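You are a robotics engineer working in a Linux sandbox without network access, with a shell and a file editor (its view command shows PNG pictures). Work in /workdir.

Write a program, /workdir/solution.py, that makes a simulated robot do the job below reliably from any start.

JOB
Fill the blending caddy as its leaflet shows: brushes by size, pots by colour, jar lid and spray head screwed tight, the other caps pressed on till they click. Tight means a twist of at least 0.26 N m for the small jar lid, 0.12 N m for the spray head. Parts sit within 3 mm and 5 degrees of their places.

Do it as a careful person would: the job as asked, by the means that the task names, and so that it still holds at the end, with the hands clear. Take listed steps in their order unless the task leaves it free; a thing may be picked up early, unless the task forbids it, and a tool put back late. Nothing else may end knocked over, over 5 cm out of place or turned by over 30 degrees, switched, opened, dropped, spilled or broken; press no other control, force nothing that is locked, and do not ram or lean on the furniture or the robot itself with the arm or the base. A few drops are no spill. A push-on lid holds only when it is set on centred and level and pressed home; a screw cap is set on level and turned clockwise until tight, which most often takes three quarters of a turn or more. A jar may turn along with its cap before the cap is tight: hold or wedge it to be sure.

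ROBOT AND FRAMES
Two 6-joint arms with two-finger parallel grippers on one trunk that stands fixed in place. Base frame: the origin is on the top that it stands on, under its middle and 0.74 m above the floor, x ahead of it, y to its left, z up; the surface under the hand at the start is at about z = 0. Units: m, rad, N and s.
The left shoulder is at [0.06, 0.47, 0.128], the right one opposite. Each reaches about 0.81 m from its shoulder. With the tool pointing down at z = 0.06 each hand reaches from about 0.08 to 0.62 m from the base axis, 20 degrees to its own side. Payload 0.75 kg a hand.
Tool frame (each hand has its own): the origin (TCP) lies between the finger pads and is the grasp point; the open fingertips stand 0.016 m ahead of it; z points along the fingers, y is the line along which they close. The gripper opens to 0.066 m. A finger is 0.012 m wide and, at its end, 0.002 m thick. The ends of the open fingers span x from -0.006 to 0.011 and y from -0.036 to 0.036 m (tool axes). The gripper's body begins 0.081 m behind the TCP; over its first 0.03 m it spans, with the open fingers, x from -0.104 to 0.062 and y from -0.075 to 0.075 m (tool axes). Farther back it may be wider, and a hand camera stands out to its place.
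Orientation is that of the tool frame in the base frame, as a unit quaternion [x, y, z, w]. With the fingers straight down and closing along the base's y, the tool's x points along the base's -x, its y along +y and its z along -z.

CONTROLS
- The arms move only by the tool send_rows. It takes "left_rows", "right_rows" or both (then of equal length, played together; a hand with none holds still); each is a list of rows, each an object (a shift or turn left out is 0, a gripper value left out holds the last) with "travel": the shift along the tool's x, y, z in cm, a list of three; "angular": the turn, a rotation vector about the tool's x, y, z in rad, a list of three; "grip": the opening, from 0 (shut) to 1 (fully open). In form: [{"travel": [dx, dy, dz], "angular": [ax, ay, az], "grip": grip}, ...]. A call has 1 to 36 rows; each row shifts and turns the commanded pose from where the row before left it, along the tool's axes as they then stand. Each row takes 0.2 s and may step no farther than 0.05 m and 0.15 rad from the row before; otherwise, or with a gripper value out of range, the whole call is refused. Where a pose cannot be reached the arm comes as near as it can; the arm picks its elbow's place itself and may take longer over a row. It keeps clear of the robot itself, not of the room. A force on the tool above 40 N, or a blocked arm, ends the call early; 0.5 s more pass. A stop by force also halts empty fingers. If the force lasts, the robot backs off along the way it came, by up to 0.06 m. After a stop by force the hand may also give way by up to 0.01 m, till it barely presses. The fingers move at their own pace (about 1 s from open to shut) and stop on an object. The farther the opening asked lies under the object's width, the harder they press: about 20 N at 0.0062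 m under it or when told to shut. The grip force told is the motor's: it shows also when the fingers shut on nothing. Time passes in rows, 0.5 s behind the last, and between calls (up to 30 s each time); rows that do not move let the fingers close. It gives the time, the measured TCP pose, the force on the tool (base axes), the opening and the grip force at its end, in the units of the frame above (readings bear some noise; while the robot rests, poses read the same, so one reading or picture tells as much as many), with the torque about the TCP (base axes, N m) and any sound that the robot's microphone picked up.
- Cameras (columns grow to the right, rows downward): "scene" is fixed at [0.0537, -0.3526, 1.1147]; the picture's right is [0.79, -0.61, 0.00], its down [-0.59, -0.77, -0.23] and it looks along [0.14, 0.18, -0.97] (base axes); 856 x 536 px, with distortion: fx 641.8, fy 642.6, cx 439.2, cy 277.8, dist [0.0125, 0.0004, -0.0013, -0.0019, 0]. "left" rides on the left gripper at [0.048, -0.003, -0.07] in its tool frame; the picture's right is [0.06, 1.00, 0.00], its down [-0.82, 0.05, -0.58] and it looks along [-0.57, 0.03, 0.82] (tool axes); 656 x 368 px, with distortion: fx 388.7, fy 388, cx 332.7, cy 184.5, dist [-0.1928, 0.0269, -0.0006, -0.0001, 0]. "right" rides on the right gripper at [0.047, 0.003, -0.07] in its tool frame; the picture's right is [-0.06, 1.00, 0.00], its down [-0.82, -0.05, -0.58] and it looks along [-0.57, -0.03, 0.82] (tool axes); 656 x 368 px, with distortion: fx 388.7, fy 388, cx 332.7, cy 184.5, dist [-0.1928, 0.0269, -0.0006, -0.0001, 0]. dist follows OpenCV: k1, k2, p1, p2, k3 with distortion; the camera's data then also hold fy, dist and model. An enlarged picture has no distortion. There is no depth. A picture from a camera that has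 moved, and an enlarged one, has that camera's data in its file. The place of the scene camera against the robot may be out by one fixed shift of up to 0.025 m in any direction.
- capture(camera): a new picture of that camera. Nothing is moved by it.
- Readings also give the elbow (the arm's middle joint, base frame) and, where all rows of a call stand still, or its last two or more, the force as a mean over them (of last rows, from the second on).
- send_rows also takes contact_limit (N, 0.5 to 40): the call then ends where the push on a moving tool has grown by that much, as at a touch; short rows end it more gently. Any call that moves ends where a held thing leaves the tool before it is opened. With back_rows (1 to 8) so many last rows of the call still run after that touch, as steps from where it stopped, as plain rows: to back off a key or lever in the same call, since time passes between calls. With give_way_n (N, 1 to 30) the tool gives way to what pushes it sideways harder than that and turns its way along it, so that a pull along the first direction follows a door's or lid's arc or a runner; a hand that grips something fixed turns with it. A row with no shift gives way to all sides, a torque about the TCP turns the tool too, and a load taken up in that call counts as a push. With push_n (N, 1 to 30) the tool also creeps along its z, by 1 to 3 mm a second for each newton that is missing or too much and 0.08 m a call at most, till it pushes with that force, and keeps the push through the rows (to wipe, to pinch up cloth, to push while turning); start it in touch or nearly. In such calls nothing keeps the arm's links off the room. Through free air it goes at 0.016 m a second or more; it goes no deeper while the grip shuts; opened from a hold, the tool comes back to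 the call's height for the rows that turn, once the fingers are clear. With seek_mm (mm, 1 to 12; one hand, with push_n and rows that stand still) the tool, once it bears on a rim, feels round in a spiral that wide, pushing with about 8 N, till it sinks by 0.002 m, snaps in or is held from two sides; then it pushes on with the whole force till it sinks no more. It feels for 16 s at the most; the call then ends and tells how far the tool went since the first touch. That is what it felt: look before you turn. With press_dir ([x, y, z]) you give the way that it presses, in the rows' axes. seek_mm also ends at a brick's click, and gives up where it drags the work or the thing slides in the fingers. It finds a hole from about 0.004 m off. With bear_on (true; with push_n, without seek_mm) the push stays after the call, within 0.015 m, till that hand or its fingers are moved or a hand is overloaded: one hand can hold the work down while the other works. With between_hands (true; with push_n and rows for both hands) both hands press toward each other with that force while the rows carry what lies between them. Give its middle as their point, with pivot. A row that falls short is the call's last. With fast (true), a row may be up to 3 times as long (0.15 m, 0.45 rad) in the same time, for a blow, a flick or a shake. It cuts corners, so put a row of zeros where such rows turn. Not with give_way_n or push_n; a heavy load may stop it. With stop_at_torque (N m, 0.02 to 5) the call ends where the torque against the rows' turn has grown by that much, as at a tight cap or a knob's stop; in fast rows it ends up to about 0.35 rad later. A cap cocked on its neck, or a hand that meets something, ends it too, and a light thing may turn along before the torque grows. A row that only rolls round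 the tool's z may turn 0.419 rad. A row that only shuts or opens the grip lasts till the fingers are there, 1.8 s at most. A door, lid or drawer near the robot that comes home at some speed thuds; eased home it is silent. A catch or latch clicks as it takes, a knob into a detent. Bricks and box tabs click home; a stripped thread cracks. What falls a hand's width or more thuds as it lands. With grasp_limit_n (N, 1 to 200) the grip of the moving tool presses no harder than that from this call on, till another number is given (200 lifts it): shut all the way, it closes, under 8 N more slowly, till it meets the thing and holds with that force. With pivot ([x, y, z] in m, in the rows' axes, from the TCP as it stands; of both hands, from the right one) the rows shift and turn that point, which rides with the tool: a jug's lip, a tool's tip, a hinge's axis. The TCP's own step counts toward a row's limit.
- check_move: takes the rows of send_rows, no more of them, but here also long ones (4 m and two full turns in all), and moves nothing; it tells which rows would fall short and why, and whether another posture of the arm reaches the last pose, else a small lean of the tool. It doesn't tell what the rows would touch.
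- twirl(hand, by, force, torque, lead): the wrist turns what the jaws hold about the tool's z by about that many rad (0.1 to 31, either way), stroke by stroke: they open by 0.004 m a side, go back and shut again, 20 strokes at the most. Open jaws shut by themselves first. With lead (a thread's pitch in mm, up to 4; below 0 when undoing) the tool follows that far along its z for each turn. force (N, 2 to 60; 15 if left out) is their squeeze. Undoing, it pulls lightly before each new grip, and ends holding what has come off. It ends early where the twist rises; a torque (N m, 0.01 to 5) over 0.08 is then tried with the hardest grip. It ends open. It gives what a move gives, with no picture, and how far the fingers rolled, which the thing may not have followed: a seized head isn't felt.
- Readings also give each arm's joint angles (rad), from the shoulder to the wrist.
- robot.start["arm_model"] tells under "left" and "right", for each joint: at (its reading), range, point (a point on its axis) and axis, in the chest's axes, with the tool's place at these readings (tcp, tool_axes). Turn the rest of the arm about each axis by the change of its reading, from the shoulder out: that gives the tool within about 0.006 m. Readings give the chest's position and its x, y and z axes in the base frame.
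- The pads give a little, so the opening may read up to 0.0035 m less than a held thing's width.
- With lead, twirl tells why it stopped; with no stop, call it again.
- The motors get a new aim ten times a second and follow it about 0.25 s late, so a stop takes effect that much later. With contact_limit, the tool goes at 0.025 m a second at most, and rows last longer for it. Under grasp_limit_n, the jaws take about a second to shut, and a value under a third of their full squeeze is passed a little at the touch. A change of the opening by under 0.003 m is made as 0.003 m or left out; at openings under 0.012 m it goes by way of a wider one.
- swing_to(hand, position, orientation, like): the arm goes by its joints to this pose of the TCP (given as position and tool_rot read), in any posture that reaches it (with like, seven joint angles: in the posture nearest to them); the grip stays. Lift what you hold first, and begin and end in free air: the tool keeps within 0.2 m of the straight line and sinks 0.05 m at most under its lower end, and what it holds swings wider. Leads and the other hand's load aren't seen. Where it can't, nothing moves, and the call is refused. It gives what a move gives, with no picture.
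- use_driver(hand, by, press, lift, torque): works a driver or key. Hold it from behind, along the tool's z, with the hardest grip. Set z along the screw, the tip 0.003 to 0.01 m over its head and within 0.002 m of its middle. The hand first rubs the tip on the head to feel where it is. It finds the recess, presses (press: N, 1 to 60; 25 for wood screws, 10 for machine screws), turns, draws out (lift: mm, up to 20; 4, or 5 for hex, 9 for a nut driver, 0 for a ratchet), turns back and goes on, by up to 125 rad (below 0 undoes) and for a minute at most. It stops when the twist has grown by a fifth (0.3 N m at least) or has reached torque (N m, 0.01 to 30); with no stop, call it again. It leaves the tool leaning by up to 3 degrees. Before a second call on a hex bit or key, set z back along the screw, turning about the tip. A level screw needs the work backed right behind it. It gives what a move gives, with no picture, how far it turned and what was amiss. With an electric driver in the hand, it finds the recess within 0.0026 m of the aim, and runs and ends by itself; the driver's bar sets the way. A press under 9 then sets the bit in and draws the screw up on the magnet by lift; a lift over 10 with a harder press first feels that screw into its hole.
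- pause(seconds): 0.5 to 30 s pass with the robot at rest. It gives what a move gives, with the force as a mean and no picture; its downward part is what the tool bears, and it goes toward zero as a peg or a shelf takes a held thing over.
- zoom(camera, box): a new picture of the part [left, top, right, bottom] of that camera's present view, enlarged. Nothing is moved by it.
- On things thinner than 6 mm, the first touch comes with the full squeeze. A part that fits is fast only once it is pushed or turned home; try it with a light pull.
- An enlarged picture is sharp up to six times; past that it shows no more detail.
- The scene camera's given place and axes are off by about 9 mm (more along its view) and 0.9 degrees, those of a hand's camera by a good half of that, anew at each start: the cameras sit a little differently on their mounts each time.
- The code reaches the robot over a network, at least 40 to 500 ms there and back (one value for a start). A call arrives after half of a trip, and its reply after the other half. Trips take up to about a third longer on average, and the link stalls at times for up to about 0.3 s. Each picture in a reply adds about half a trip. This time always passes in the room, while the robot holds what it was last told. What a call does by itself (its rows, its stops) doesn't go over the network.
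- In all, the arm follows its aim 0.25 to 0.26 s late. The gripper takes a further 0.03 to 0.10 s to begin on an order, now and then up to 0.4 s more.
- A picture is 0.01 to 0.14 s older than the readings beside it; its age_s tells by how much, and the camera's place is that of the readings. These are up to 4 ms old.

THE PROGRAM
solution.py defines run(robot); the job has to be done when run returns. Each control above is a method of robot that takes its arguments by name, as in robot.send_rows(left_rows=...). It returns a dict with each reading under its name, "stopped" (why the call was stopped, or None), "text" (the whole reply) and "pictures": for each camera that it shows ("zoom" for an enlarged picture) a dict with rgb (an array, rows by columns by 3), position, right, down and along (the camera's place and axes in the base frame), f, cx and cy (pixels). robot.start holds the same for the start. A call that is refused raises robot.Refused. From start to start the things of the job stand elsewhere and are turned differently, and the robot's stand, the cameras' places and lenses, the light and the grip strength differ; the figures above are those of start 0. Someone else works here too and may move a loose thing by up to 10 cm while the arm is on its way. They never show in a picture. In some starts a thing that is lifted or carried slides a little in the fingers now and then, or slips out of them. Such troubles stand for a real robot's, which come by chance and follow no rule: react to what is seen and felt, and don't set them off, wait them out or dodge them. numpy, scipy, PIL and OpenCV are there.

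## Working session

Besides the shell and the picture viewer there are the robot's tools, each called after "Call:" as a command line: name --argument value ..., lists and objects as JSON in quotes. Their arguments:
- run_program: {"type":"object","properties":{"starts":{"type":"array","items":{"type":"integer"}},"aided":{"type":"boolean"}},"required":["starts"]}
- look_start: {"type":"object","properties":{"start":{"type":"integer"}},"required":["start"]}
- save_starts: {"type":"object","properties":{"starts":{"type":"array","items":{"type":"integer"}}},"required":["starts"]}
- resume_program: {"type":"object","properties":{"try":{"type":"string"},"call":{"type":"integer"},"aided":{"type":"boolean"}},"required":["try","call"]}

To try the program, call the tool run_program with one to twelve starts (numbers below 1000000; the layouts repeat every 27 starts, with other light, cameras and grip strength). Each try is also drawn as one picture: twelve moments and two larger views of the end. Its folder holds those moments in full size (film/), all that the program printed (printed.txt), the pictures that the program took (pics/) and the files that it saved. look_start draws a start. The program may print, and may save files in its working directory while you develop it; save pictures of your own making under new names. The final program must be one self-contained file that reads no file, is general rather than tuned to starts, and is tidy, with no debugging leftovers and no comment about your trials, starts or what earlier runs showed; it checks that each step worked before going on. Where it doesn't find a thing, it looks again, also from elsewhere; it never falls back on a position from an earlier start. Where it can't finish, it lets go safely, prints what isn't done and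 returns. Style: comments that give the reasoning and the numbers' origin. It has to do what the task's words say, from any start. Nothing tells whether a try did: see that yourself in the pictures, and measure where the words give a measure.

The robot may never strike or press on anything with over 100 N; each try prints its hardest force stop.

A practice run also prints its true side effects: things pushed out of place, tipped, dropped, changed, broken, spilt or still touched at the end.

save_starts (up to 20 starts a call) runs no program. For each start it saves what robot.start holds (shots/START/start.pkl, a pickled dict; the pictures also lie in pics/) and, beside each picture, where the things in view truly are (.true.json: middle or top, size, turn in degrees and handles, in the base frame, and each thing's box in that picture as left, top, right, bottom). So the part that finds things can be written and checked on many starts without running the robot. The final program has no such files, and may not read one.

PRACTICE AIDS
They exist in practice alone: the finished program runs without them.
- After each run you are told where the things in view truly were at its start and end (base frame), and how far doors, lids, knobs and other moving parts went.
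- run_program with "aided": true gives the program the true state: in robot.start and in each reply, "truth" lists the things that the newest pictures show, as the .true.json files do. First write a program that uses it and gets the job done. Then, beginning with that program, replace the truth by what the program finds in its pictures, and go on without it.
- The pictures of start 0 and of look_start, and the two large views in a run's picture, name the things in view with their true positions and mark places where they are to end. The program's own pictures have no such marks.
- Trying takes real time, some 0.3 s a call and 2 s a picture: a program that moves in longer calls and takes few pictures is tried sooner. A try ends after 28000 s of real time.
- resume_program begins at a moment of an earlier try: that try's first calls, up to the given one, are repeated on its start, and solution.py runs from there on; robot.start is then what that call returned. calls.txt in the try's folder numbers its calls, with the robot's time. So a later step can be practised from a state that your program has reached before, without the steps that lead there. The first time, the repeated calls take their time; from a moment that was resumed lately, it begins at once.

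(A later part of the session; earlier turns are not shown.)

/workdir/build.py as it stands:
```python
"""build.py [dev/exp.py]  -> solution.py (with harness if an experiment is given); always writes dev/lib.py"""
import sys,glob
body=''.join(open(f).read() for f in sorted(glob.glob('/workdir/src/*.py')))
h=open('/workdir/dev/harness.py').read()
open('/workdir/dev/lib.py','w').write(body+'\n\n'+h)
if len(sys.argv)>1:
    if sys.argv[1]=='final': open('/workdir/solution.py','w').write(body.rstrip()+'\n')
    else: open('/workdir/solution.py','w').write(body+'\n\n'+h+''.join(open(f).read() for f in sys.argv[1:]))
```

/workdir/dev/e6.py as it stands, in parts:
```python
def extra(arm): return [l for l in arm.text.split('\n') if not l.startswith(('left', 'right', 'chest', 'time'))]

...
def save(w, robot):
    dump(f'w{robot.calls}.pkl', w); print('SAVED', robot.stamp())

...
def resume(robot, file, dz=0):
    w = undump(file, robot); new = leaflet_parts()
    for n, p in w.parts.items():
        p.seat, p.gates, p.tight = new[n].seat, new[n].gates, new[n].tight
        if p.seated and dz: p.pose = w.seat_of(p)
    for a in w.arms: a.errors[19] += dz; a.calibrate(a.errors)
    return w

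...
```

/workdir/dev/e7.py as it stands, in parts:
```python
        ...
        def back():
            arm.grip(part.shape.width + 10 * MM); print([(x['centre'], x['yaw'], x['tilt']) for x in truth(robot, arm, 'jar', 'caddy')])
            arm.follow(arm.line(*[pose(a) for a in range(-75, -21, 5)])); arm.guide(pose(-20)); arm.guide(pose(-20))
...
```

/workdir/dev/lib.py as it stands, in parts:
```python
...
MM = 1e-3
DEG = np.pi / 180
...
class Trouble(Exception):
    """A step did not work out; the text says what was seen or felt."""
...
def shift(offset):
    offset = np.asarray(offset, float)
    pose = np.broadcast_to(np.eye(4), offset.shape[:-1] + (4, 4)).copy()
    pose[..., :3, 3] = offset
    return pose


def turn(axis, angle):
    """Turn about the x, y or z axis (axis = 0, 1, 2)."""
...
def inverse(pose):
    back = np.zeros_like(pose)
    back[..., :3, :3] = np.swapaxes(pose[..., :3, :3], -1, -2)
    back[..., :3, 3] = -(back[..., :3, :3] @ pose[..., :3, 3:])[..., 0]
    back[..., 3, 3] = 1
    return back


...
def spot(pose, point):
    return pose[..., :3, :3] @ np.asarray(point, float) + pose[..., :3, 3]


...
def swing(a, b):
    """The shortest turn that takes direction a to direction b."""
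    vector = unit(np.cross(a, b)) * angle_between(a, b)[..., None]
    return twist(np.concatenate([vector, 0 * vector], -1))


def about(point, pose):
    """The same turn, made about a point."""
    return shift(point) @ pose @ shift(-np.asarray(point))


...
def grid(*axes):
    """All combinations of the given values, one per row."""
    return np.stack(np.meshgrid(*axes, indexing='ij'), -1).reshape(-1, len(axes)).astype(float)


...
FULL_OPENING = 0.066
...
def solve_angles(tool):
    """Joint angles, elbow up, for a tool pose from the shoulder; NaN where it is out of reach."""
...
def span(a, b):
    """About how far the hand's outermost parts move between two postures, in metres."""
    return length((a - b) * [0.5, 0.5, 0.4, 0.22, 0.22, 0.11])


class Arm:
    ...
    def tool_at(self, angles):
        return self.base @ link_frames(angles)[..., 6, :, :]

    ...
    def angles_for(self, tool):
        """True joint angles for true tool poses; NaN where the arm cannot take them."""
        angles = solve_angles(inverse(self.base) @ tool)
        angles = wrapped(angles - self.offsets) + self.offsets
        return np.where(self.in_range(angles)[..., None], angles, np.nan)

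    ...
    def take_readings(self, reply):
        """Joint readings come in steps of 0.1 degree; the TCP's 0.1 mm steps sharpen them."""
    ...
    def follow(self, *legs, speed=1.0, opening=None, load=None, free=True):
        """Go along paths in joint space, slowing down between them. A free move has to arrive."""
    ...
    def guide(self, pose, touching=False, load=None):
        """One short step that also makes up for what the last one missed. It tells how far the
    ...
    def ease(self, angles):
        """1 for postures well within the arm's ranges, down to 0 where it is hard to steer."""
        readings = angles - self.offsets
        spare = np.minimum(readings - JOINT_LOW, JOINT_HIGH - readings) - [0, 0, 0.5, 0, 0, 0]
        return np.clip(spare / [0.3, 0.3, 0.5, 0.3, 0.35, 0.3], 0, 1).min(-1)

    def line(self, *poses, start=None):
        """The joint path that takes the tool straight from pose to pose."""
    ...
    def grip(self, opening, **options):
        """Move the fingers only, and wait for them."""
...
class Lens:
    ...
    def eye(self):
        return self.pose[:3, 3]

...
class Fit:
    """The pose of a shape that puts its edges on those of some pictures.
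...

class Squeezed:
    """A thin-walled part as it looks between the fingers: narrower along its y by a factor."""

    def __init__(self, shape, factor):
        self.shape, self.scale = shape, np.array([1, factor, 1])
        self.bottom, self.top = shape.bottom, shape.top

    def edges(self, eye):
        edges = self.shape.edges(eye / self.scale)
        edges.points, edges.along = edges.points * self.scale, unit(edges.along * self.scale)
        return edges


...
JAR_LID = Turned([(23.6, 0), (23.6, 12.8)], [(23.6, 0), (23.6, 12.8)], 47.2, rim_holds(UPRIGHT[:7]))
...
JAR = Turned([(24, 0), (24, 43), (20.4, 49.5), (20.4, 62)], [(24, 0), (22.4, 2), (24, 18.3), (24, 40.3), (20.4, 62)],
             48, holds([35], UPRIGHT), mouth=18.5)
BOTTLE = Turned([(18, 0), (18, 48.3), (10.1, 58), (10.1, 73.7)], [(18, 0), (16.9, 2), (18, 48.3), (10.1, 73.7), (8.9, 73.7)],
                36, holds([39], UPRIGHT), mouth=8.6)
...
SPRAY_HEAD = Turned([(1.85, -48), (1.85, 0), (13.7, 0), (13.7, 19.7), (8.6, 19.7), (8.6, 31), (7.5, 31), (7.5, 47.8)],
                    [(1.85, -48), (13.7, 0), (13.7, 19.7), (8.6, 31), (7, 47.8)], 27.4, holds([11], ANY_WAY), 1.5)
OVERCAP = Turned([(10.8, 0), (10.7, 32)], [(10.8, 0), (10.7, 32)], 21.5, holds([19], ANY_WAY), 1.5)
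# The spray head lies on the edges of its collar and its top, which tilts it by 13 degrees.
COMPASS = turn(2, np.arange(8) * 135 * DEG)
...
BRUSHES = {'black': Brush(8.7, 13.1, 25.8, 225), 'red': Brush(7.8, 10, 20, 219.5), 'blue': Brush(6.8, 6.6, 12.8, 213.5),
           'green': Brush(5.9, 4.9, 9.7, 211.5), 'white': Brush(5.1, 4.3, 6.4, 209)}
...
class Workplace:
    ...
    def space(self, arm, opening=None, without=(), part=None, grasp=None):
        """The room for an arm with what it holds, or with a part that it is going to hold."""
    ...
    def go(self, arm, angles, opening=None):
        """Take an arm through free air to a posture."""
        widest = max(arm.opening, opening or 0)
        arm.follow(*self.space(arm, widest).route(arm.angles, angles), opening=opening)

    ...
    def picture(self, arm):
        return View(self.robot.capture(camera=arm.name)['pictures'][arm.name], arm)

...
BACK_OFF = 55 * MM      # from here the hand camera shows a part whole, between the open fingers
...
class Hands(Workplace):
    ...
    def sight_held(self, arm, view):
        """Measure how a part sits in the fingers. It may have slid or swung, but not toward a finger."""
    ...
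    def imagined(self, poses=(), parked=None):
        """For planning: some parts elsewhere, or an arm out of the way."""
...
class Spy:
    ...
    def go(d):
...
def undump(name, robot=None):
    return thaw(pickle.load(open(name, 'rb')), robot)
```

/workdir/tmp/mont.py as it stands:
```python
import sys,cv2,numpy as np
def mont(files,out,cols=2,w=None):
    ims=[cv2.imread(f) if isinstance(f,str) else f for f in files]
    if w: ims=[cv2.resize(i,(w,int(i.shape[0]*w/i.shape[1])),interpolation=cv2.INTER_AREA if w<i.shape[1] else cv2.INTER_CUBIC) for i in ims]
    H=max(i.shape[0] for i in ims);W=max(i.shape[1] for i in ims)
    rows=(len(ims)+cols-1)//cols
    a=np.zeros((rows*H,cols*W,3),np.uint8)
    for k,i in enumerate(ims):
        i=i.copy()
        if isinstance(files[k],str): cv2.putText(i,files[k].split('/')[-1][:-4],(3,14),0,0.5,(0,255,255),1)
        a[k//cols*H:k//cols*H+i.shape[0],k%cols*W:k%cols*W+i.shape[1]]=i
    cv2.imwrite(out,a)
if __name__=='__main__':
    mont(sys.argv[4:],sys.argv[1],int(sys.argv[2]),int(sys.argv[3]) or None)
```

```bash
cd /workdir; cat src/80_hands.py dev/harness.py dev/e6.py dev/e7.py dev/s0.py
```

```text
# ------------------------------------------------------------------------------------------------
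# Taking a part and putting it in its place
# ------------------------------------------------------------------------------------------------

BACK_OFF = 55 * MM      # from here the hand camera shows a part whole, between the open fingers
LIFT = 35 * MM          # how far a part is raised over the table or its top gate before it travels
RESTING = 4.5 * MM      # a hand that lags this far behind its command presses with some 5 N
GAP = 7 * MM            # between each open finger and the part


def open_width(shape):
    return min(shape.width + 2 * GAP, FULL_OPENING)


def lean_of(tools):
    return np.arccos(np.clip(-tools[..., 2, 2], -1, 1))


def pinched(grasp, hold):
    """The fingers push a part to their middle and square to them; it can only slide and swing."""
    slip = untwist(shift(-PAD) @ grasp @ hold @ shift(PAD)) * [0, 1, 0, 1, 0, 1]
    return shift(PAD) @ twist(slip) @ shift(-PAD) @ inverse(hold)


class Hands(Workplace):

    def access(self, arm, part, tools, lift):
        """How good it is to take or leave a part at each tool pose (under 0: impossible), and the
        postures there: backed off along the fingers, at the part, and raised."""
        stations = np.stack([tools @ shift(-BACK_OFF * Z), tools @ shift(-BACK_OFF / 2 * Z), tools,
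                             shift(lift / 2 * Z) @ tools, shift(lift * Z) @ tools], -3)
        angles = arm.angles_for(stations)
        angles[~(abs(np.diff(angles, axis=-2)).max((-2, -1)) < 0.45)] = np.nan
        space = Space(arm, self.obstacles(arm, part), open_width(part.shape))
        room = space.room(angles, floor=False).min(-1)
        merit = (2 + np.minimum(room / 0.012, 1) + np.minimum(room / 0.004, 1) + 0.5 * arm.ease(angles).min(-1)
                 - 0.5 * lean_of(tools) ** 2)
        return np.where(room > MM, merit, -9), angles[..., ::2, :]

    def plan_move(self, arm, part, goal, lift):
        """The best tool pose to take a part at, such that the same hold can put it at the goal."""
        grips = turn(2, part.shape.spins) @ part.shape.holds[:, None]
        take, here = self.access(arm, part, part.pose @ grips, LIFT)
        leave, there = self.access(arm, part, goal @ grips, lift)
        if part.tight and lift > LIFT:
            # A screw cap needs room to be turned both ways from there.
            stroke = sum(np.cumprod([np.roll(leave > 0, way * step, 1) for step in (1, 2, 3, 4)], 0).sum(0) for way in (-1, 1))
            leave = np.where((leave > 0) & (stroke > 1), leave + 0.4 * stroke, -9)
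        # A hold is worth more if the camera sees the part's lower end in it.
        arm.lens.pose = arm.mount
        rows = arm.lens.pixels(spot(inverse(part.shape.holds), part.shape.bottom * Z))[0][:, 1]
        seen = abs(rows / arm.lens.size[1] - 0.5) < 0.45
        merit = (take[:, :, None] + leave[:, None] + 1.5 * seen[:, None, None] - 0.3 * span(here[:, :, None, 0], arm.angles)
                 - 0.8 * span(here[:, :, None, 2], there[:, None, :, 2]))
        merit = np.where((take[:, :, None] > 0) & (leave[:, None] > 0), merit, 0)
        for index in np.argsort(-merit, None)[:3]:
            hold, first, second = np.unravel_index(index, merit.shape)
            if merit[hold, first, second] <= 0:
                break
            space = self.space(arm, part=part, grasp=inverse(grips[hold, first]))
            try:
                space.route(here[hold, first, 2], there[hold, second, 2])
                return merit[hold, first, second], grips[hold, first]
            except Trouble:
                continue
        return 0, None

    def sight_part(self, views, part):
        """Measure a loose part afresh. It rests on something, so its height and tilt are nearly known."""
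        middle = shift(spot(part.pose, (part.shape.bottom + part.shape.top) / 2 * Z))
        tilt = 0.002 if part.pose[2, 2] > 0.99 else 0.02
        blockers = [solid.corners for solid in self.things(part, CADDY)]
        return Fit(views, part.shape, part.pose, [tilt, tilt, 0.05, 4 * MM, 4 * MM, 1.2 * MM], (14, 9, 5, 3, 2),
                   blockers=blockers, frame=middle)

    def pick(self, arm, part, grip):
        """Take a part with the tool at this pose in the part's frame, and raise it."""
        shape = part.shape
        if len(shape.spins) > 2:
            # A round part has no front, so its y may as well be the line that the fingers close along.
            spin = turn(2, heading(grip[:3, 1]) - np.pi / 2)
            part.pose, grip = part.pose @ spin, inverse(spin) @ grip
        self.go(arm, arm.angles_for(part.pose @ grip @ shift(-BACK_OFF * Z)), open_width(shape))
        fit = self.sight_part([self.picture(arm)], part)
        self.log('pick', part, fit, part.pose)
        part.pose = fit.pose
        tool = part.pose @ grip
        arm.follow(arm.line(tool @ shift(-0.03 * Z), tool @ shift(-9 * MM * Z)), speed=0.7)
        for back in (6, 3, 0, 0, 0):
            arm.guide(tool @ shift(-back * MM * Z))
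            if not back and length((arm.tool - tool)[:3, 3]) < 1.3 * MM:
                break
        arm.grip(0)
        print('   closed', arm.opening, (inverse(tool) @ arm.tool)[:3, 3] * 1e3)
        if not shape.width - 5 * MM < arm.opening < shape.width + 2 * MM:
            raise Trouble(f'the fingers closed to {arm.opening / MM:.0f} mm on the {part.name}')
        arm.held, arm.hold, arm.grasp = part, grip, pinched(inverse(arm.tool) @ part.pose, grip)
        part.pose, part.seated = None, False
        arm.follow(arm.line(shift(LIFT * Z) @ arm.tool), speed=0.6)

    def sight_held(self, arm, view):
        """Measure how a part sits in the fingers. It may have slid or swung, but not toward a finger."""
        shape = arm.held.shape
        if shape is OVERCAP:
            shape = Squeezed(shape, min((arm.opening + 0.5 * MM) / shape.width, 1))
        slides = np.arange(-9, 10, 1.5) * MM
        fit = fit_around([view], shape, view.tool @ pinched(arm.grasp, arm.hold), view.tool @ shift(PAD),
                         grid([0], np.arange(-24, 25, 2) * DEG, [0], slides, [0], slides),
                         [0.02, 0.04, 0.015, MM, 0.4 * MM, MM])
        self.log('held ' + arm.held.name, shape, fit, view.tool @ arm.grasp)
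        arm.grasp = inverse(view.tool) @ fit.pose

    def sight_caddy(self, arm, view):
        """Measure the caddy from where the hand is, which also takes out what calibration left."""
        solids = self.things(CADDY) + ([solid.at(view.tool @ arm.grasp) for solid in arm.held.shape.bulk] if arm.held else [])
        fit = Fit([view], CADDY, self.caddy, [1e-4, 1e-4, 0.004, 1.2 * MM, 1.2 * MM, 0.4 * MM], (6, 4, 3, 2),
                  blockers=[solid.corners for solid in solids], frame=shift(view.tool[:3, 3] * [1, 1, 0]))
        self.log('caddy', CADDY, fit, self.caddy)
        for part in self.parts.values():
            if part.seated:
                part.pose = fit.pose @ inverse(self.caddy) @ part.pose
        self.caddy = fit.pose

    def tool_for(self, arm, goal):
        """The tool pose, nearest to the present one, at which the held part is at the goal."""
        shape, now = arm.held.shape, arm.tool @ arm.grasp
        if len(shape.spins) > 2:
            goal = shift(goal[:3, 3] - now[:3, 3]) @ about(now[:3, 3], swing(now[:3, 2], goal[:3, 2])) @ now
        else:
            goals = goal @ turn(2, shape.spins)
            goal = goals[np.argmax(goals[:, :3, 0] @ now[:3, 0])]
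        return goal @ inverse(arm.grasp)

    def carry(self, arm, goal, lift):
        """Bring the held part to a height over its goal."""
        part = arm.held
        for hold in (inverse(arm.grasp), arm.hold):
            merit, angles = self.access(arm, part, goal @ turn(2, part.shape.spins) @ hold, lift)
            if merit.max() > 0:
                break
        else:
            raise Trouble(f'the {part.name} cannot be put down as it is held')
        self.go(arm, angles[np.nanargmax(merit - 0.8 * span(angles[:, 2], arm.angles)), 2])

    def descend(self, arm, tool, touch, passed=-np.inf):
        """Lower the held part in short steps, till it has passed a height over its goal or rests
        on something, which it may from the height touch on. It tells how high it has stayed."""
        arm.follow(arm.line(shift((touch + 8 * MM) * Z) @ tool), speed=0.5, free=False)
        for height in touch + np.arange(6, -24, -2) * MM:
            lag = arm.guide(shift(height * Z) @ tool, touching=height < touch)
            print(f'   at {height * 1e3:.1f}: lag {lag * 1e3:.1f}', ((arm.tool - tool) @ arm.grasp)[:2, 3] * 1e3, arm.force)
            if height + lag < passed:
                break
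            if height < touch and lag > RESTING:
                arm.guide(shift((height + lag) * Z) @ tool, touching=True)
                break
        return height + lag

    def release(self, arm):
        part = arm.held
        part.pose = arm.tool @ arm.grasp
        arm.grip(open_width(part.shape))
        arm.held = None
        arm.follow(arm.line(arm.tool @ shift(-BACK_OFF * Z)), speed=0.7)

    def choose(self, part, goal, lift):
        """The arm and the grip for taking a part straight to a goal."""
        for arm in (self.right, self.left):
            with self.imagined(parked=self.other(arm)):
                _, grip = self.plan_move(arm, part, goal, lift)
            if grip is not None:
                return arm, grip
        return None, None

    @contextlib.contextmanager
    def imagined(self, poses=(), parked=None):
        """For planning: some parts elsewhere, or an arm out of the way."""
        poses = dict(poses)
        before = {part: part.pose for part in poses}, parked and parked.readings
        for part, pose in poses.items():
            part.pose = pose
        if parked:
            parked.readings = self.parking(parked) - parked.offsets
        try:
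            yield
        finally:
            for part, pose in before[0].items():
                part.pose = pose
            if parked:
                parked.readings = before[1]

    def seat_of(self, part):
        return self.caddy @ part.seat

    def later(self, part):
        """Where the parts before this one will be when its turn has come."""
        earlier = itertools.takewhile(lambda other: other is not part, self.parts.values())
        return {other: self.seat_of(other) for other in earlier if not other.seated}

    def stopovers(self, part):
        """Poses on free parts of the table, the most promising first."""
        with self.imagined(self.later(part)):
            solids = self.furniture() + self.clutter + self.things(part)
        solids += self.things(part)
        places = grid(np.arange(0.04, 0.56, 0.01), np.arange(-0.5, 0.2, 0.01), [0])
        free = np.min([solid.distance(places + 0.01 * Z) for solid in solids], 0) - part.shape.radius
        tall = np.min([solid.distance(places + 0.15 * Z) for solid in solids], 0)
        reach = [length(places - arm.shoulder[:3, 3]) for arm in self.arms]
        nearer = np.argmin([length(part.pose[:3, 3] - arm.shoulder[:3, 3]) for arm in self.arms])
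        merit = (np.minimum(free, 0.05) + 0.3 * np.minimum(tall, 0.16) - 0.2 * np.maximum(reach[1] - 0.5, 0)
                 - 0.2 * np.maximum(reach[nearer] - 0.52, 0) - np.maximum(0.27 - reach[1], 0))
        merit[free < (0.045 if part.shape is SPRAY_HEAD else 0.012)] = -9
        for _ in range(8):
            best = merit.argmax()
            if merit[best] > -9:
                merit[length(places - places[best]) < 0.04] = -9
                yield from shift(places[best]) @ part.shape.rests

    def relay(self, part):
        """Move a part to a place from which it can be taken to its seat when its turn has come."""
        for stop in self.stopovers(part):
            with self.imagined({**self.later(part), part: stop}):
                onward, _ = self.choose(part, self.seat_of(part), part.gates[0] + LIFT)
            arm, grip = self.choose(part, stop, LIFT) if onward else (None, None)
            if arm:
                break
        else:
            raise Trouble(f'no way to bring the {part.name} within reach')
        print('relay', part.name, arm.name, stop[:3, 3])
        self.park(self.other(arm))
        self.pick(arm, part, grip)
        self.carry(arm, stop, LIFT)
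        self.sight_held(arm, self.picture(arm))
        self.descend(arm, self.tool_for(arm, stop), 2 * MM)
        self.release(arm)

    def fetch(self, part):
        """Bring a part over its seat. It gives the arm that holds it."""
        lift = part.gates[0] + LIFT
        arm, grip = self.choose(part, self.seat_of(part), lift)
        if arm is None:
            self.relay(part)
            arm, grip = self.choose(part, self.seat_of(part), lift)
        print('fetch', part.name, arm.name, 'lean', round(lean_of(grip) / DEG) * -np.sign(grip[2, 0]))
        self.park(self.other(arm))
        self.pick(arm, part, grip)
        self.carry(arm, self.seat_of(part), lift)
        return arm

    def aim(self, arm):
        view = self.picture(arm)
        self.sight_held(arm, view)
        self.sight_caddy(arm, view)
        return self.tool_for(arm, self.seat_of(arm.held))


# ---- development harness (not part of the final program) ----
import pickle, time, traceback, os, zlib
np.set_printoptions(precision=4, suppress=True, linewidth=180)


class Spy:
    def __init__(self, robot, calls=0):
        self.robot, self.calls, self.start, self.Refused = robot, calls, robot.start, robot.Refused
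        self.t0, self.spent, self.now, self.last, self.pics = time.time(), 0, 0, robot.start, 0

    def __getattr__(self, name):
        def call(**kw):
            self.calls += 1
            t = time.time()
            r = getattr(self.robot, name)(**kw)
            self.spent += time.time() - t
            self.now = r.get('time', self.now); self.last = r
            self.pics += name in ('capture', 'zoom')
            return r
        return call

    def stamp(self):
        return f'[c{self.calls} p{self.pics} sim {self.now:.0f} real {time.time() - self.t0:.0f} wait {self.spent:.0f}]'


SHAPES = BRUSHES
LOGN = [0]; FITS = []
def overlay(v, shape, pose, im=None, col=(0, 255, 0)):
    if im is None: im = (np.clip(v.smooth(.5) / 215, 0, 1) ** .75 * 255).astype(np.uint8)
    e = shape.edges(spot(inverse(pose), v.eye)); px, _, vis = e.seen_from(v, pose)
    for p in px[vis]: cv2.circle(im, tuple(np.rint(p * 8).astype(int)), 6, col, -1, cv2.LINE_AA, 3)
    return im
def _log(self, tag, part, fit, before):
    shape = getattr(part, 'shape', part); name = getattr(part, 'name', '')
    d = fit.pose @ inverse(before); c = (fit.pose - before)[:3, 3] * 1e3
    print(f'  [{LOGN[0]}] {tag} {name}: {fit.count:.0f}/{len(fit.hits)} moved {c.round(1)} turned {(untwist(d)[:3] / DEG).round(1)}')
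    for k, v in enumerate(fit.views):
        im = overlay(v, shape, fit.pose, overlay(v, shape, before, col=(255, 0, 0)))
        cv2.imwrite(f'log{LOGN[0]:03d}_{k}_{tag}.jpg', im[:, :, ::-1])
    FITS.append(dict(n=LOGN[0], tag=tag, name=name, views=fit.views, pose=fit.pose, before=before))
    LOGN[0] += 1
Workplace.log = _log
_fit_init = Fit.__init__
def _fit(self, views, *a, **k):
    _fit_init(self, views, *a, **k); self.views = views
Fit.__init__ = _fit


def freeze(o, memo=None):
    """Plain-data copy of the program's objects."""
    memo = {} if memo is None else memo
    if id(o) in memo: return memo[id(o)][0]
    if isinstance(o, Spy): return {'__class': 'robot'}
    if type(o).__module__ == Spy.__module__:
        for k, v in list(globals().items()) + [(('SHAPES', k), v) for k, v in globals().get('SHAPES', {}).items()]:
            if v is o: return {'__class': 'global', 'name': k}
        d = {'__class': type(o).__name__}; memo[id(o)] = d, o
        for k, v in vars(o).items():
            if k == 'fingers': continue
            d[k] = {'__class': 'png', 'data': cv2.imencode('.png', v)[1].tobytes()} if k == 'rgb' else freeze(v, memo)
        return d
    if isinstance(o, dict): return {k: freeze(v, memo) for k, v in o.items()}
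    if isinstance(o, (list, tuple)): return type(o)(freeze(v, memo) for v in o)
    return o


def thaw(d, robot=None, memo=None, top=True):
    memo = {} if memo is None else memo
    def go(d):
        if id(d) in memo: return memo[id(d)]
        if isinstance(d, dict) and '__class' in d:
            c = d['__class']
            if c == 'robot': return robot
            if c == 'png': return cv2.imdecode(np.frombuffer(d['data'], np.uint8), 1)
            if c == 'global': return SHAPES[d['name'][1]] if isinstance(d['name'], tuple) else globals()[d['name']]
            o = object.__new__(globals()[c if c not in ('Workplace', 'Hands') else 'Job' if 'Job' in globals() else 'Hands']); memo[id(d)] = o
            for k, v in d.items():
                if k not in ('__class', 'eye'): setattr(o, k, go(v))
            return o
        if isinstance(d, dict): return {k: go(v) for k, v in d.items()}
        if isinstance(d, (list, tuple)): return type(d)(go(v) for v in d)
        return d
    o = go(d)
    for v in memo.values():
        if isinstance(v, View):
            pose = v.pose
            if not getattr(v, 'keep', False): v.place()
    return o


def dump(name, o):
    pickle.dump(freeze(o), open(name, 'wb'))


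def undump(name, robot=None):
    return thaw(pickle.load(open(name, 'rb')), robot)


def extra(arm): return [l for l in arm.text.split('\n') if not l.startswith(('left', 'right', 'chest', 'time'))]

def lower(w, arm):
    part = arm.held
    for gate in part.gates:
        for attempt in range(3):
            if attempt or gate == part.gates[0]: tool = w.aim(arm)
            if w.descend(arm, tool, gate + MM, gate - 3 * MM) < gate - 3 * MM: break
            print('BLOCKED'); arm.follow(arm.line(shift(0.02 * Z) @ arm.tool), speed=.5)
        else: raise Trouble('blocked')
    return tool

def settle(w, arm, tool, touch=3 * MM):
    h = w.descend(arm, tool, touch)
    print('   rests at', round(h * 1e3, 1), round((arm.tool @ arm.grasp)[2, 3] * 1e3, 1), extra(arm))

def check(w, arm, part):
    v = w.picture(arm); w.sight_caddy(arm, v)
    f = Fit([v], part.shape, part.pose, [.03, .03, .05, .002, .002, .002], (10, 6, 3, 2), blockers=[s.corners for s in w.things(part)])
    w.log('check', part, f, part.pose); print('   vs seat', untwist(inverse(w.seat_of(part)) @ f.pose) * np.r_[[1 / DEG] * 3, [1e3] * 3])

def save(w, robot):
    dump(f'w{robot.calls}.pkl', w); print('SAVED', robot.stamp())

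def simple(w, robot, name):
    part = w.parts[name]; arm = w.fetch(part); tool = lower(w, arm); settle(w, arm, tool)
    w.release(arm); part.seated = True; check(w, arm, part); save(w, robot)

def resume(robot, file, dz=0):
    w = undump(file, robot); new = leaflet_parts()
    for n, p in w.parts.items():
        p.seat, p.gates, p.tight = new[n].seat, new[n].gates, new[n].tight
        if p.seated and dz: p.pose = w.seat_of(p)
    for a in w.arms: a.errors[19] += dz; a.calibrate(a.errors)
    return w

def arc(w, arm, tool, centre, without):
    turns = np.arange(-120, 121, 5) * DEG
    angles = arm.angles_for(about(centre, turn(2, turns)) @ tool)
    room = Space(arm, w.obstacles(arm, *without), arm.held.shape.width + 10 * MM).room(angles)
    ok = room > 4 * MM
    lo = hi = 24
    while lo > 0 and ok[lo - 1] and abs(angles[lo - 1] - angles[lo]).max() < .3: lo -= 1
    while hi < 48 and ok[hi + 1] and abs(angles[hi + 1] - angles[hi]).max() < .3: hi += 1
    return turns[lo], turns[hi]

def truth(robot, arm, *keys):
    r = robot.capture(camera=arm.name); t = r.get('truth', []); t = t['things'] if isinstance(t, dict) else t
    return [{k: v for k, v in x.items() if k not in ('box', 'size')} for x in t if any(k in x['name'] for k in keys)]

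def screw_test(w, robot, arm, vessel, press, strokes, limit, keys, step=20, wedge=0):
    part = arm.held; centre = (arm.tool @ arm.grasp)[:3, 3]; base = arm.tool
    lo, hi = arc(w, arm, base, centre, (part, vessel)); print('arc', lo / DEG, hi / DEG)
    at = 0; load = np.r_[wedge * w.caddy[:2, 0], -press, 0, 0, 0.]; total = 0; dz = 0
    def poses(a, b, n=4):
        return shift(dz * Z) @ about(centre, turn(2, np.linspace(a, b, n)[1:])) @ base
    print(truth(robot, arm, *keys))
    for stroke in range(strokes):
        while at > lo + 1e-3:
            to = max(at - step * DEG, lo); total += at - to
            arm.follow(arm.line(*poses(at, to)), speed=.6, load=load, free=False); at = to
            T = arm.tool; lag = untwist(T @ inverse(arm.tool_at(arm.goal)))[:3] / DEG
            q6 = arm.moment @ T[:3, 2]; dz = T[2, 3] - base[2, 3]
            print(f'   {total / DEG:.0f}: z {(T @ arm.grasp)[2, 3] * 1e3:.1f} xy {(((T @ arm.grasp)[:2, 3] - centre[:2]) * 1e3).round(1)} F {arm.force} M {arm.moment} q6 {q6:.2f} lag {lag.round(1)} open {arm.opening}', extra(arm))
            if abs(q6) > limit: print(truth(robot, arm, *keys)); return
        arm.follow(arm.line(*poses(at, at + .01)), free=False)
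        arm.grip(part.shape.width + 10 * MM); print([(x['name'][-7:], x['centre'], x['yaw'], x['tilt']) for x in truth(robot, arm, *keys)])
        arm.follow(arm.line(*poses(at, hi - 2 * DEG, 12))); at = hi
        arm.guide(poses(at, at)[0]); arm.guide(poses(at, at)[0]); arm.grip(0); save(w, robot)
def run(robot):
    robot = Spy(robot, 541); w = resume(robot, '/workdir/runs/029_start0/w541.pkl'); P = w.parts
    try:
        arm = w.right; part = arm.held
        base = arm.tool; centre = np.r_[w.seat_of(part)[:2, 3], 0]
        base = shift(np.r_[centre[:2] - (base @ arm.grasp)[:2, 3], 0]) @ base
        def pose(a, dz=0): return shift(dz * Z) @ about(centre, turn(2, a * DEG)) @ base
        def stroke(load, tag):
            out = []
            for a in (-30, -40, -50, -60, -70, -80):
                arm.follow(arm.line(pose(a + 5), pose(a)), speed=.6, load=load, free=False); T = arm.tool
                out.append(np.r_[arm.force, arm.moment, arm.moment @ T[:3, 2], (T - pose(a))[:3, 3] * 1e3])
            print(tag, extra(arm)); print(np.array(out)[[1, 3, 5]].round(2)); print('mean', np.mean(out[1:], 0).round(2))
            arm.follow(arm.line(pose(-79.5)), free=False)
        def back():
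            arm.grip(part.shape.width + 10 * MM); print([(x['centre'], x['yaw'], x['tilt']) for x in truth(robot, arm, 'jar', 'caddy')])
            arm.follow(arm.line(*[pose(a) for a in range(-75, -21, 5)])); arm.guide(pose(-20)); arm.guide(pose(-20))
        arm.grip(part.shape.width + 10 * MM); arm.follow(arm.line(*[pose(a) for a in range(-5, -21, -5)]))
        stroke(None, 'free'); back()
        for press, side in ((25, 0), (40, 0), (35, 10)):
            arm.grip(0); stroke(np.r_[side * w.caddy[:2, 1], -press, 0, 0, 0], (press, side)); back()
    except Exception: traceback.print_exc()
    save(w, robot)
def start0(robot):
    """state after run 018 call 102, with the parts put in by hand"""
    d = undump('/workdir/runs/018_start0/w.pkl', robot); w = d['w']; V = w.views
    for a, v in ((w.left, V[0]), (w.right, V[-1])): a.lens = Lens(dict(rgb=v.rgb, f=v.focal[0], fy=v.focal[1], cx=v.centre[0], cy=v.centre[1], dist=v.dist, position=X, right=X, down=Y, along=Z))
    w.caddy = w.caddy @ shift([0, .0006, 0]); w.parts = P = leaflet_parts(); w.wall = -.665
    w.leaflet = 1; w.clutter = [box(shift([.4537, -.0705, 0]), [-.024, -.024, 0], [.024, .024, .056]), box(shift([0.505, 0, 0]) @ turn(1, 38 * DEG), [0, -0.62, 0], [0.2, -0.17, 0.31]),
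                                box(np.eye(4), [.2, .21, 0], [.37, .5, .03])]
    T = {t['name']: np.array(t['centre']) * [1, 1, 0] + [-.001, .002, 0] for t in d['truth']}
    for c in 'white teal blue purple'.split(): P[c + ' pot'].pose = shift(T[c + ' paint pot'])
    for c in 'white teal'.split(): P[c + ' lid'].pose = shift(T[c + ' pot lid'])
    P['blue lid'].pose = shift(V[5].on_level(np.array([170, 166]) / .75, .011)[0] * [1, 1, 0])
    P['purple lid'].pose = shift(V[4].on_level(np.array([210, 66]) / .75, .011)[0] * [1, 1, 0])
    for n, t in (('cup', 'rinse cup'), ('jar', 'small retarder jar'), ('bottle', 'small mist bottle'), ('bridge', 'brush bridge')): P[n].pose = shift(T[t])
    P['jar lid'].pose = shift([.46, .132, 0])
    P['spray head'].pose = shift([0.3674, -0.1266, 0.0428]) @ swing(Z, np.array([-0.9293, -0.2892, -0.2298]))
    P['overcap'].pose = shift([0.4428, -0.15, 0.0105]) @ swing(Z, np.array([0.5058, -0.8625, 0]))
    for c, s in BRUSHES.items():
        P[c + ' brush'].pose = shift(T[c + ' blending brush'] + .0195 * Z) @ turn(2, -2 * DEG) @ turn(1, np.pi / 2 + .026) @ turn(2, np.pi / 2) @ shift(-(s.top / 2 + .001) * Z)
    return w
```

```bash
cd /workdir
python3 - <<'E'
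import re
p='src/40_shapes.py'; s=open(p).read()
s=s.replace('''class Squeezed:''','''class Capped(Turned):
    """A vessel with its screw cap on at a height, held by the cap."""

    def __init__(self, vessel, cap, height):
        lower = [row for row in vessel.outline / MM if row[1] < height]
        upper = [row + height * Y for row in cap.outline / MM if row[1] >= 0][-len(cap.outline) // 4 * 0:]
        upper = upper[np.argmax([row[0] for row in upper]):]
        rings = [ring for ring in vessel.rings / MM if ring[1] < height]
        rings += [ring + [0, height] for ring in cap.rings / MM if ring[1] >= 0]
        super().__init__(lower + [[lower[-1][0], height]] + upper, rings, cap.width / MM,
                         shift(height * MM * Z) @ cap.holds)
        self.height, self.foot = height * MM, vessel.width


class Squeezed:''')
s=s.replace('''[-len(cap.outline) // 4 * 0:]''','')
s=s.replace('''# The spray head lies on the edges''','''CAPPED = {JAR_LID: Capped(JAR, JAR_LID, 53.4), SPRAY_HEAD: Capped(BOTTLE, SPRAY_HEAD, 60)}
# The spray head lies on the edges''')
open(p,'w').write(s)
p='dev/harness.py'; s=open(p).read()
s=s.replace("SHAPES = BRUSHES\n","SHAPES = {**BRUSHES, 'cjar': CAPPED[JAR_LID], 'cbottle': CAPPED[SPRAY_HEAD]}\n")
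open(p,'w').write(s)
E
cat > src/90_job.py <<'E'
# ------------------------------------------------------------------------------------------------
# The job
# ------------------------------------------------------------------------------------------------

FOOT_HOLD = shift((20 * MM - 0.016) * Z)    # fingers along a vessel's axis, their tips 20 mm up from its foot
ROLL = 100 * DEG                            # one stroke of the wrist


class Job(Hands):

    def meeting(self, arm, helper):
        """Postures in which one hand holds a vessel about level and the other is ready to take its foot."""
        side = np.sign(helper.shoulder[1, 3])
        x, y, z, yaw, tilt, spin = grid([0.3, 0.36, 0.42], [-0.04, 0.04], [0.26, 0.33], [-20, 0, 20],
                                        [80, 90, 100], np.arange(12) * 30).T
        vessels = shift(np.c_[x, y, z]) @ turn(2, yaw * DEG) @ turn(0, side * tilt * DEG) @ turn(2, spin * DEG)
        holding = arm.angles_for(vessels @ inverse(arm.grasp))
        # The helper's wrist rolls round the vessel's axis, so any roll will do: its middle one is taken.
        ready = np.nanmax(helper.angles_for(vessels[:, None] @ turn(2, [0, np.pi]) @ FOOT_HOLD @ shift(-BACK_OFF * Z)), 1)
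        ready[:, 5] = -ROLL / 2
        with self.imagined(parked=helper):
            room = self.space(arm).room(holding)
        with self.imagined(parked=arm):
            stroke = ready[:, None] + np.linspace(0, ROLL, 5)[:, None] * np.eye(6)[5]
            room = np.minimum(room, self.space(helper, FULL_OPENING).room(stroke).min(1))
        merit = np.where(room > 0.015, arm.ease(holding) + helper.ease(ready) + np.minimum(ready[:, 4], 0.8)
                         - 0.5 * span(holding, arm.angles), -9)
        best = merit.argmax()
        if merit[best] == -9:
            raise Trouble('no room for the hands to meet')
        return holding[best], ready[best]
E
cat > tmp/p3.py <<'E'
import sys; sys.path.insert(0,'dev')
from lib import *
w=undump('runs/029_start0/w541.pkl'); arm=w.right; cap=arm.held; jar=w.parts['jar']
print(CAPPED[JAR_LID].outline*1e3, CAPPED[SPRAY_HEAD].outline*1e3, CAPPED[SPRAY_HEAD].rings*1e3)
jar.shape=CAPPED[JAR_LID]; arm.held=jar; arm.grasp=arm.grasp@shift(-jar.shape.height*Z); jar.pose=None
t=time.time(); a,b=w.meeting(arm,w.left); print(time.time()-t, a,b, arm.tool_at(a)@arm.grasp, w.left.tool_at(b), arm.angles, w.left.angles, sep='\n')
E
python3 build.py && python3 tmp/p3.py
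```

```text
[[24.   0.  24. ]
 [24.  43.  24. ]
 [20.4 49.5 20.4]
 [20.4 53.4 20.4]
 [23.6 53.4 23.6]
 [23.6 66.2 23.6]] [[ 18.    0.   18. ]
 [ 18.   48.3  18. ]
 [ 10.1  58.   10.1]
 [ 10.1  60.   10.1]
 [ 13.7  60.   13.7]
 [ 13.7  79.7  13.7]
 [  8.6  79.7   8.6]
 [  8.6  91.    8.6]
 [  7.5  91.    7.5]
 [  7.5 107.8   7.5]] [[ 18.    0. ]
 [ 16.9   2. ]
 [ 18.   48.3]
 [ 13.7  60. ]
 [ 13.7  79.7]
 [  8.6  91. ]
 [  7.  107.8]]
0.653881311416626
[ 0.8395 -0.2535  1.9616  0.5719  0.6222  1.7526]
[-0.8303  0.2324  2.0363 -2.3069  1.1098 -0.8727]
[[ 0.5     0.866  -0.      0.3   ]
 [-0.1504  0.0868 -0.9848 -0.04  ]
 [-0.8529  0.4924  0.1736  0.26  ]
 [ 0.      0.      0.      1.    ]]
[[ 0.2498 -0.9683 -0.0006  0.3   ]
 [ 0.1679  0.0439 -0.9848  0.0102]
 [ 0.9536  0.2459  0.1736  0.2511]
 [ 0.      0.      0.      1.    ]]
[ 0.859  -0.0694  2.2793  0.2342  0.408  -0.3912]
[ 0.0276 -0.1936  1.4166  0.0024  1.9261  0.0279]/workdir/dev/lib.py:1598: RuntimeWarning: All-NaN slice encountered
  ready = np.nanmax(helper.angles_for(vessels[:, None] @ turn(2, [0, np.pi]) @ FOOT_HOLD @ shift(-BACK_OFF * Z)), 1)
```

```bash
cd /workdir; python3 - <<'E'
p='src/90_job.py'; s=open(p).read()
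s=s.replace("ready = np.nanmax(helper.angles_for(vessels[:, None] @ turn(2, [0, np.pi]) @ FOOT_HOLD @ shift(-BACK_OFF * Z)), 1)",
"ready = solve_angles(inverse(helper.base) @ vessels @ FOOT_HOLD @ shift(-BACK_OFF * Z))")
s+='''
    def take_foot(self, arm, helper):
        """Bring the hands together, till the helper's open fingers are round the foot of the held vessel."""
        holding, ready = self.meeting(arm, helper)
        self.go(arm, holding)
        self.go(helper, ready, FULL_OPENING)
        vessel, view = arm.tool @ arm.grasp, self.picture(helper)
        fit = Fit([view], arm.held.shape, vessel, [0.03, 0.03, 1e-4, 2 * MM, 2 * MM, 2 * MM], (14, 9, 5, 3, 2))
        self.log('foot', arm.held, fit, vessel)
        vessel = fit.pose if fit.share > 0.5 else vessel
        tool = shift(spot(vessel @ FOOT_HOLD, 0 * Z) - helper.tool[:3, 3]) @ about(
            helper.tool[:3, 3], swing(helper.tool[:3, 2], vessel[:3, 2])) @ helper.tool
        helper.follow(helper.line(tool @ shift(-0.03 * Z), tool @ shift(-6 * MM * Z)), speed=0.7)
        for back in (4, 2, 0):
            helper.guide(tool @ shift(-back * MM * Z))
'''
open(p,'w').write(s)
E
cat > dev/e8.py <<'E'
def roll(arm, by, n=1, **kw):
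    r = arm.robot.send_rows(**{arm.name + '_rows': [{'angular': [0, 0, by / n]}] * n}, **kw)
    arm.take_readings(r); arm.text = r['text']
    arm.sent = None if r['stopped'] or arm.sent is None else arm.sent @ turn(2, by)
    return r['stopped']
def run(robot):
    robot = Spy(robot, 541); w = resume(robot, '/workdir/runs/029_start0/w541.pkl'); P = w.parts
    try:
        arm, helper = w.right, w.left; cap = arm.held; jar = P['jar']
        jar.shape = CAPPED[JAR_LID]; arm.held = jar; arm.grasp = arm.grasp @ shift(-jar.shape.height * Z); arm.hold = shift(jar.shape.height * Z) @ arm.hold; jar.pose = None
        arm.follow(arm.line(shift(0.05 * Z) @ arm.tool), speed=.5)
        w.sight_held(arm, w.picture(arm))
        w.take_foot(arm, helper); w.picture(helper); save(w, robot)
        def show(tag): print(tag, f'q6 {helper.readings[5] / DEG:.1f} M {helper.moment @ helper.tool[:3, 2]:.3f} other {arm.moment @ helper.tool[:3, 2]:.3f} F {helper.force} open {helper.opening}', extra(helper)[:0], [l for l in extra(helper) if 'heard' in l])
        roll(helper, -0.3, 3); show('back')
        for i in range(6): roll(helper, .05); show('free')
        helper.grip(0); show('grip')
        for i in range(22):
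            roll(helper, .05); arm.take_readings(robot.last); show(i)
            if helper.moment @ helper.tool[:3, 2] > 1.1: break
        w.picture(helper)
        for i in range(10): roll(helper, -.05); arm.take_readings(robot.last); show(i)
    except Exception: traceback.print_exc()
    save(w, robot)
E
python3 build.py dev/e6.py dev/e8.py
```

```text
(no output)
```

Call:
resume_program --try "029_start0" --call 541

```text
start 0: the program ran to its end; ended at 1131 s after 51 calls; force stops 0; side effects: kit jar is still touched; kit jar lid is still touched; picture: runs/031_start0/film.png
truly, at the start (base frame, m): blending caddy middle [0.295, -0.17, 0.045], turned -90.0 degrees; white paint pot middle [0.265, 0.032, 0.022], turned -83.0 degrees; teal paint pot middle [0.208, 0.104, 0.022], turned -146.0 degrees; blue paint pot middle [0.17, 0.043, 0.022], turned -89.0 degrees; purple paint pot middle [0.282, 0.102, 0.022], turned -91.0 degrees; small mist bottle middle [0.459, 0.052, 0.037], turned -173.0 degrees; small retarder jar middle [0.407, 0.203, 0.031], turned -96.0 degrees; rinse cup middle [0.477, -0.259, 0.033], turned -83.0 degrees; brush bridge middle [0.345, -0.355, 0.005], turned 0.0 degrees; white blending brush middle [0.343, -0.514, 0.018], turned 88.0 degrees; green blending brush middle [0.348, -0.411, 0.019], turned 88.0 degrees; blue blending brush middle [0.341, -0.621, 0.02], turned 88.0 degrees; red blending brush middle [0.351, -0.465, 0.021], turned 88.0 degrees; black blending brush middle [0.349, -0.569, 0.021], turned 88.0 degrees; white pot lid middle [0.309, 0.18, 0.006], turned -82.0 degrees; teal pot lid middle [0.357, 0.02, 0.006], turned -90.0 degrees
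truly, at the end (base frame, m): blending caddy middle [0.295, -0.17, 0.045], turned -90.0 degrees; white paint pot middle [0.265, 0.032, 0.022], turned -83.0 degrees; teal paint pot middle [0.208, 0.104, 0.022], turned -146.0 degrees; blue paint pot middle [0.17, 0.043, 0.022], turned -89.0 degrees; purple paint pot middle [0.282, 0.102, 0.022], turned -91.0 degrees; small mist bottle middle [0.298, -0.081, 0.049], turned 112.0 degrees; small retarder jar middle [0.301, -0.074, 0.272], turned 165.0 degrees; rinse cup middle [0.298, -0.26, 0.045], turned -23.0 degrees; brush bridge middle [0.369, -0.17, 0.079], turned -90.0 degrees; white blending brush middle [0.368, -0.076, 0.116], turned 90.0 degrees; green blending brush middle [0.369, -0.112, 0.117], turned 90.0 degrees; blue blending brush middle [0.369, -0.157, 0.119], turned 89.0 degrees; red blending brush middle [0.37, -0.206, 0.122], turned 91.0 degrees; black blending brush middle [0.366, -0.259, 0.124], turned 90.0 degrees; white pot lid middle [0.309, 0.18, 0.006], turned -82.0 degrees; teal pot lid middle [0.357, 0.02, 0.006], turned -90.0 degrees
54.2 M -0.116 other 0.102 F [-4.2  6.1  0.9] open 0.066 [] []
free q6 -51.6 M -0.162 other 0.102 F [-5.2  5.9  0.6] open 0.066 [] []
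free q6 -48.8 M -0.087 other 0.101 F [-2.9  5.3  0.5] open 0.066 [] []
grip q6 -48.6 M -0.209 other 0.102 F [-4.6  6.1  1.4] open 0.046 [] []
0 q6 -46.1 M -0.171 other 0.058 F [-0.5  3.2  0.2] open 0.046 [] []
1 q6 -43.3 M -0.335 other 0.136 F [-2.3  2.2  1.8] open 0.046 [] []
2 q6 -40.5 M -0.340 other 0.177 F [1.1 0.8 0.1] open 0.046 [] []
3 q6 -38.0 M -0.462 other 0.252 F [-2.6  4.8  0.4] open 0.046 [] []
4 q6 -34.9 M -0.437 other 0.191 F [-0.3  2.4  2.3] open 0.046 [] []
5 q6 -32.2 M -0.514 other 0.330 F [-2.2  3.5  2. ] open 0.046 [] []
6 q6 -29.7 M -0.557 other 0.277 F [-1.7  2.1  1.1] open 0.046 [] []
7 q6 -26.7 M -0.581 other 0.434 F [-1.2  1.7  2.1] open 0.0462 [] []
8 q6 -24.0 M -0.629 other 0.413 F [-0.9  2.   1.3] open 0.0462 [] []
9 q6 -20.8 M -0.603 other 0.374 F [-1.9  2.   3.2] open 0.0462 [] []
10 q6 -18.1 M -0.647 other 0.413 F [-1.3  1.5  1.2] open 0.0462 [] []
11 q6 -15.4 M -0.587 other 0.433 F [-2.   2.1  1.7] open 0.0462 [] []
12 q6 -12.1 M -0.536 other 0.460 F [-2.5  1.3  2. ] open 0.0462 [] []
13 q6 -9.6 M -0.533 other 0.422 F [-0.6  1.2  0.2] open 0.046 [] []
14 q6 -6.4 M -0.402 other 0.359 F [-1.5  2.1  2.2] open 0.0455 [] []
15 q6 -3.7 M -0.513 other 0.301 F [-0.6  1.7  1.5] open 0.0451 [] []
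16 q6 -1.3 M -0.739 other 0.325 F [-1.   1.7  2.1] open 0.0449 [] []
17 q6 1.3 M -0.952 other 0.545 F [ 1.5 -1.1  1.3] open 0.0447 [] []
18 q6 4.3 M -0.845 other 0.670 F [-1.6 -0.6  2.5] open 0.0449 [] []
19 q6 7.1 M -0.971 other 0.605 F [-2.3  3.   1.8] open 0.0449 [] []
20 q6 9.9 M -0.922 other 0.660 F [-0.6  1.2  1.8] open 0.0447 [] []
21 q6 12.9 M -0.903 other 0.604 F [-0.2  3.6  2.5] open 0.0447 [] []
0 q6 12.4 M 0.017 other 0.296 F [ 1.1 -0.9 -0.3] open 0.0447 [] []
1 q6 10.4 M 0.506 other -0.180 F [ 1.5 -1.2 -0.2] open 0.0447 [] []
2 q6 7.4 M 0.556 other -0.232 F [-0.8  0.9  1.2] open 0.0447 [] []
3 q6 4.9 M 0.581 other -0.388 F [-0.4  0.4  0.1] open 0.0447 [] []
4 q6 1.8 M 0.648 other -0.402 F [ 0.3 -1.6  0.5] open 0.0447 [] []
5 q6 -1.2 M 0.600 other -0.390 F [ 0.6 -1.   0.8] open 0.0447 [] []
6 q6 -4.4 M 0.513 other -0.362 F [-0.4  0.2 -0.4] open 0.0447 [] []
7 q6 -7.2 M 0.400 other -0.365 F [-0.5 -0.4  0.4] open 0.0447 [] []
8 q6 -10.0 M 0.307 other -0.316 F [-0.3 -0.5  0.7] open 0.0447 [] []
9 q6 -13.1 M 0.320 other -0.325 F [ 1.  -0.9 -0.5] open 0.0447 [] []
SAVED [c592 p4 sim 1131 real 58 wait 56]
```

```bash
cd /workdir/runs/031_start0; head -c 1500 printed.txt; ls . pics; python3 ../../tmp/mont.py ../../tmp/m.png 2 656 log000_0*.jpg log001_0*.jpg $(ls pics/*.png | tail -2)
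```

```text
  [0] held jar : 101/128 moved [0.  0.9 1.1] turned [0.5 0.2 0.1]
  [1] foot jar: 47/63 moved [ 1.  -2.9  3.7] turned [-1.  -0.3 -1.7]
SAVED [c551 p3 sim 1080 real 18 wait 16]
back q6 -64.7 M 0.089 other 0.101 F [-6.1  6.6  1.1] open 0.066 [] []
free q6 -62.8 M -0.060 other 0.101 F [-4.   6.   0.8] open 0.066 [] []
free q6 -60.2 M -0.174 other 0.101 F [-4.9  7.1  0.1] open 0.066 [] []
free q6 -57.4 M -0.150 other 0.101 F [-5.1  6.9  0.6] open 0.066 [] []
free q6 -54.2 M -0.116 other 0.102 F [-4.2  6.1  0.9] open 0.066 [] []
free q6 -51.6 M -0.162 other 0.102 F [-5.2  5.9  0.6] open 0.066 [] []
free q6 -48.8 M -0.087 other 0.101 F [-2.9  5.3  0.5] open 0.066 [] []
grip q6 -48.6 M -0.209 other 0.102 F [-4.6  6.1  1.4] open 0.046 [] []
0 q6 -46.1 M -0.171 other 0.058 F [-0.5  3.2  0.2] open 0.046 [] []
1 q6 -43.3 M -0.335 other 0.136 F [-2.3  2.2  1.8] open 0.046 [] []
2 q6 -40.5 M -0.340 other 0.177 F [1.1 0.8 0.1] open 0.046 [] []
3 q6 -38.0 M -0.462 other 0.252 F [-2.6  4.8  0.4] open 0.046 [] []
4 q6 -34.9 M -0.437 other 0.191 F [-0.3  2.4  2.3] open 0.046 [] []
5 q6 -32.2 M -0.514 other 0.330 F [-2.2  3.5  2. ] open 0.046 [] []
6 q6 -29.7 M -0.557 other 0.277 F [-1.7  2.1  1.1] open 0.046 [] []
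7 q6 -26.7 M -0.581 other 0.434 F [-1.2  1.7  2.1] open 0.0462 [] []
8 q6 -24.0 M -0.629 other 0.413 F [-0.9  2.   1.3] open 0.0462 [] []
9 q6 -20.8 M -0.603 other 0.374 F [-1.9  2.   3.2] open 0.0462 [] []
10 q6 -18.1 M -0.647 other 0.413 F [-1.3  1.5  1.2] open 0.0462 [] []
11 q6 -.:
calls.txt
film
film.png
log000_0_held jar.jpg
log001_0_foot.jpg
pics
printed.txt
solution.py
w551.pkl
w592.pkl

pics:
604_right.json
604_right.png
607_left.json
607_left.png
612_left.json
612_left.png
644_left.json
644_left.png
```

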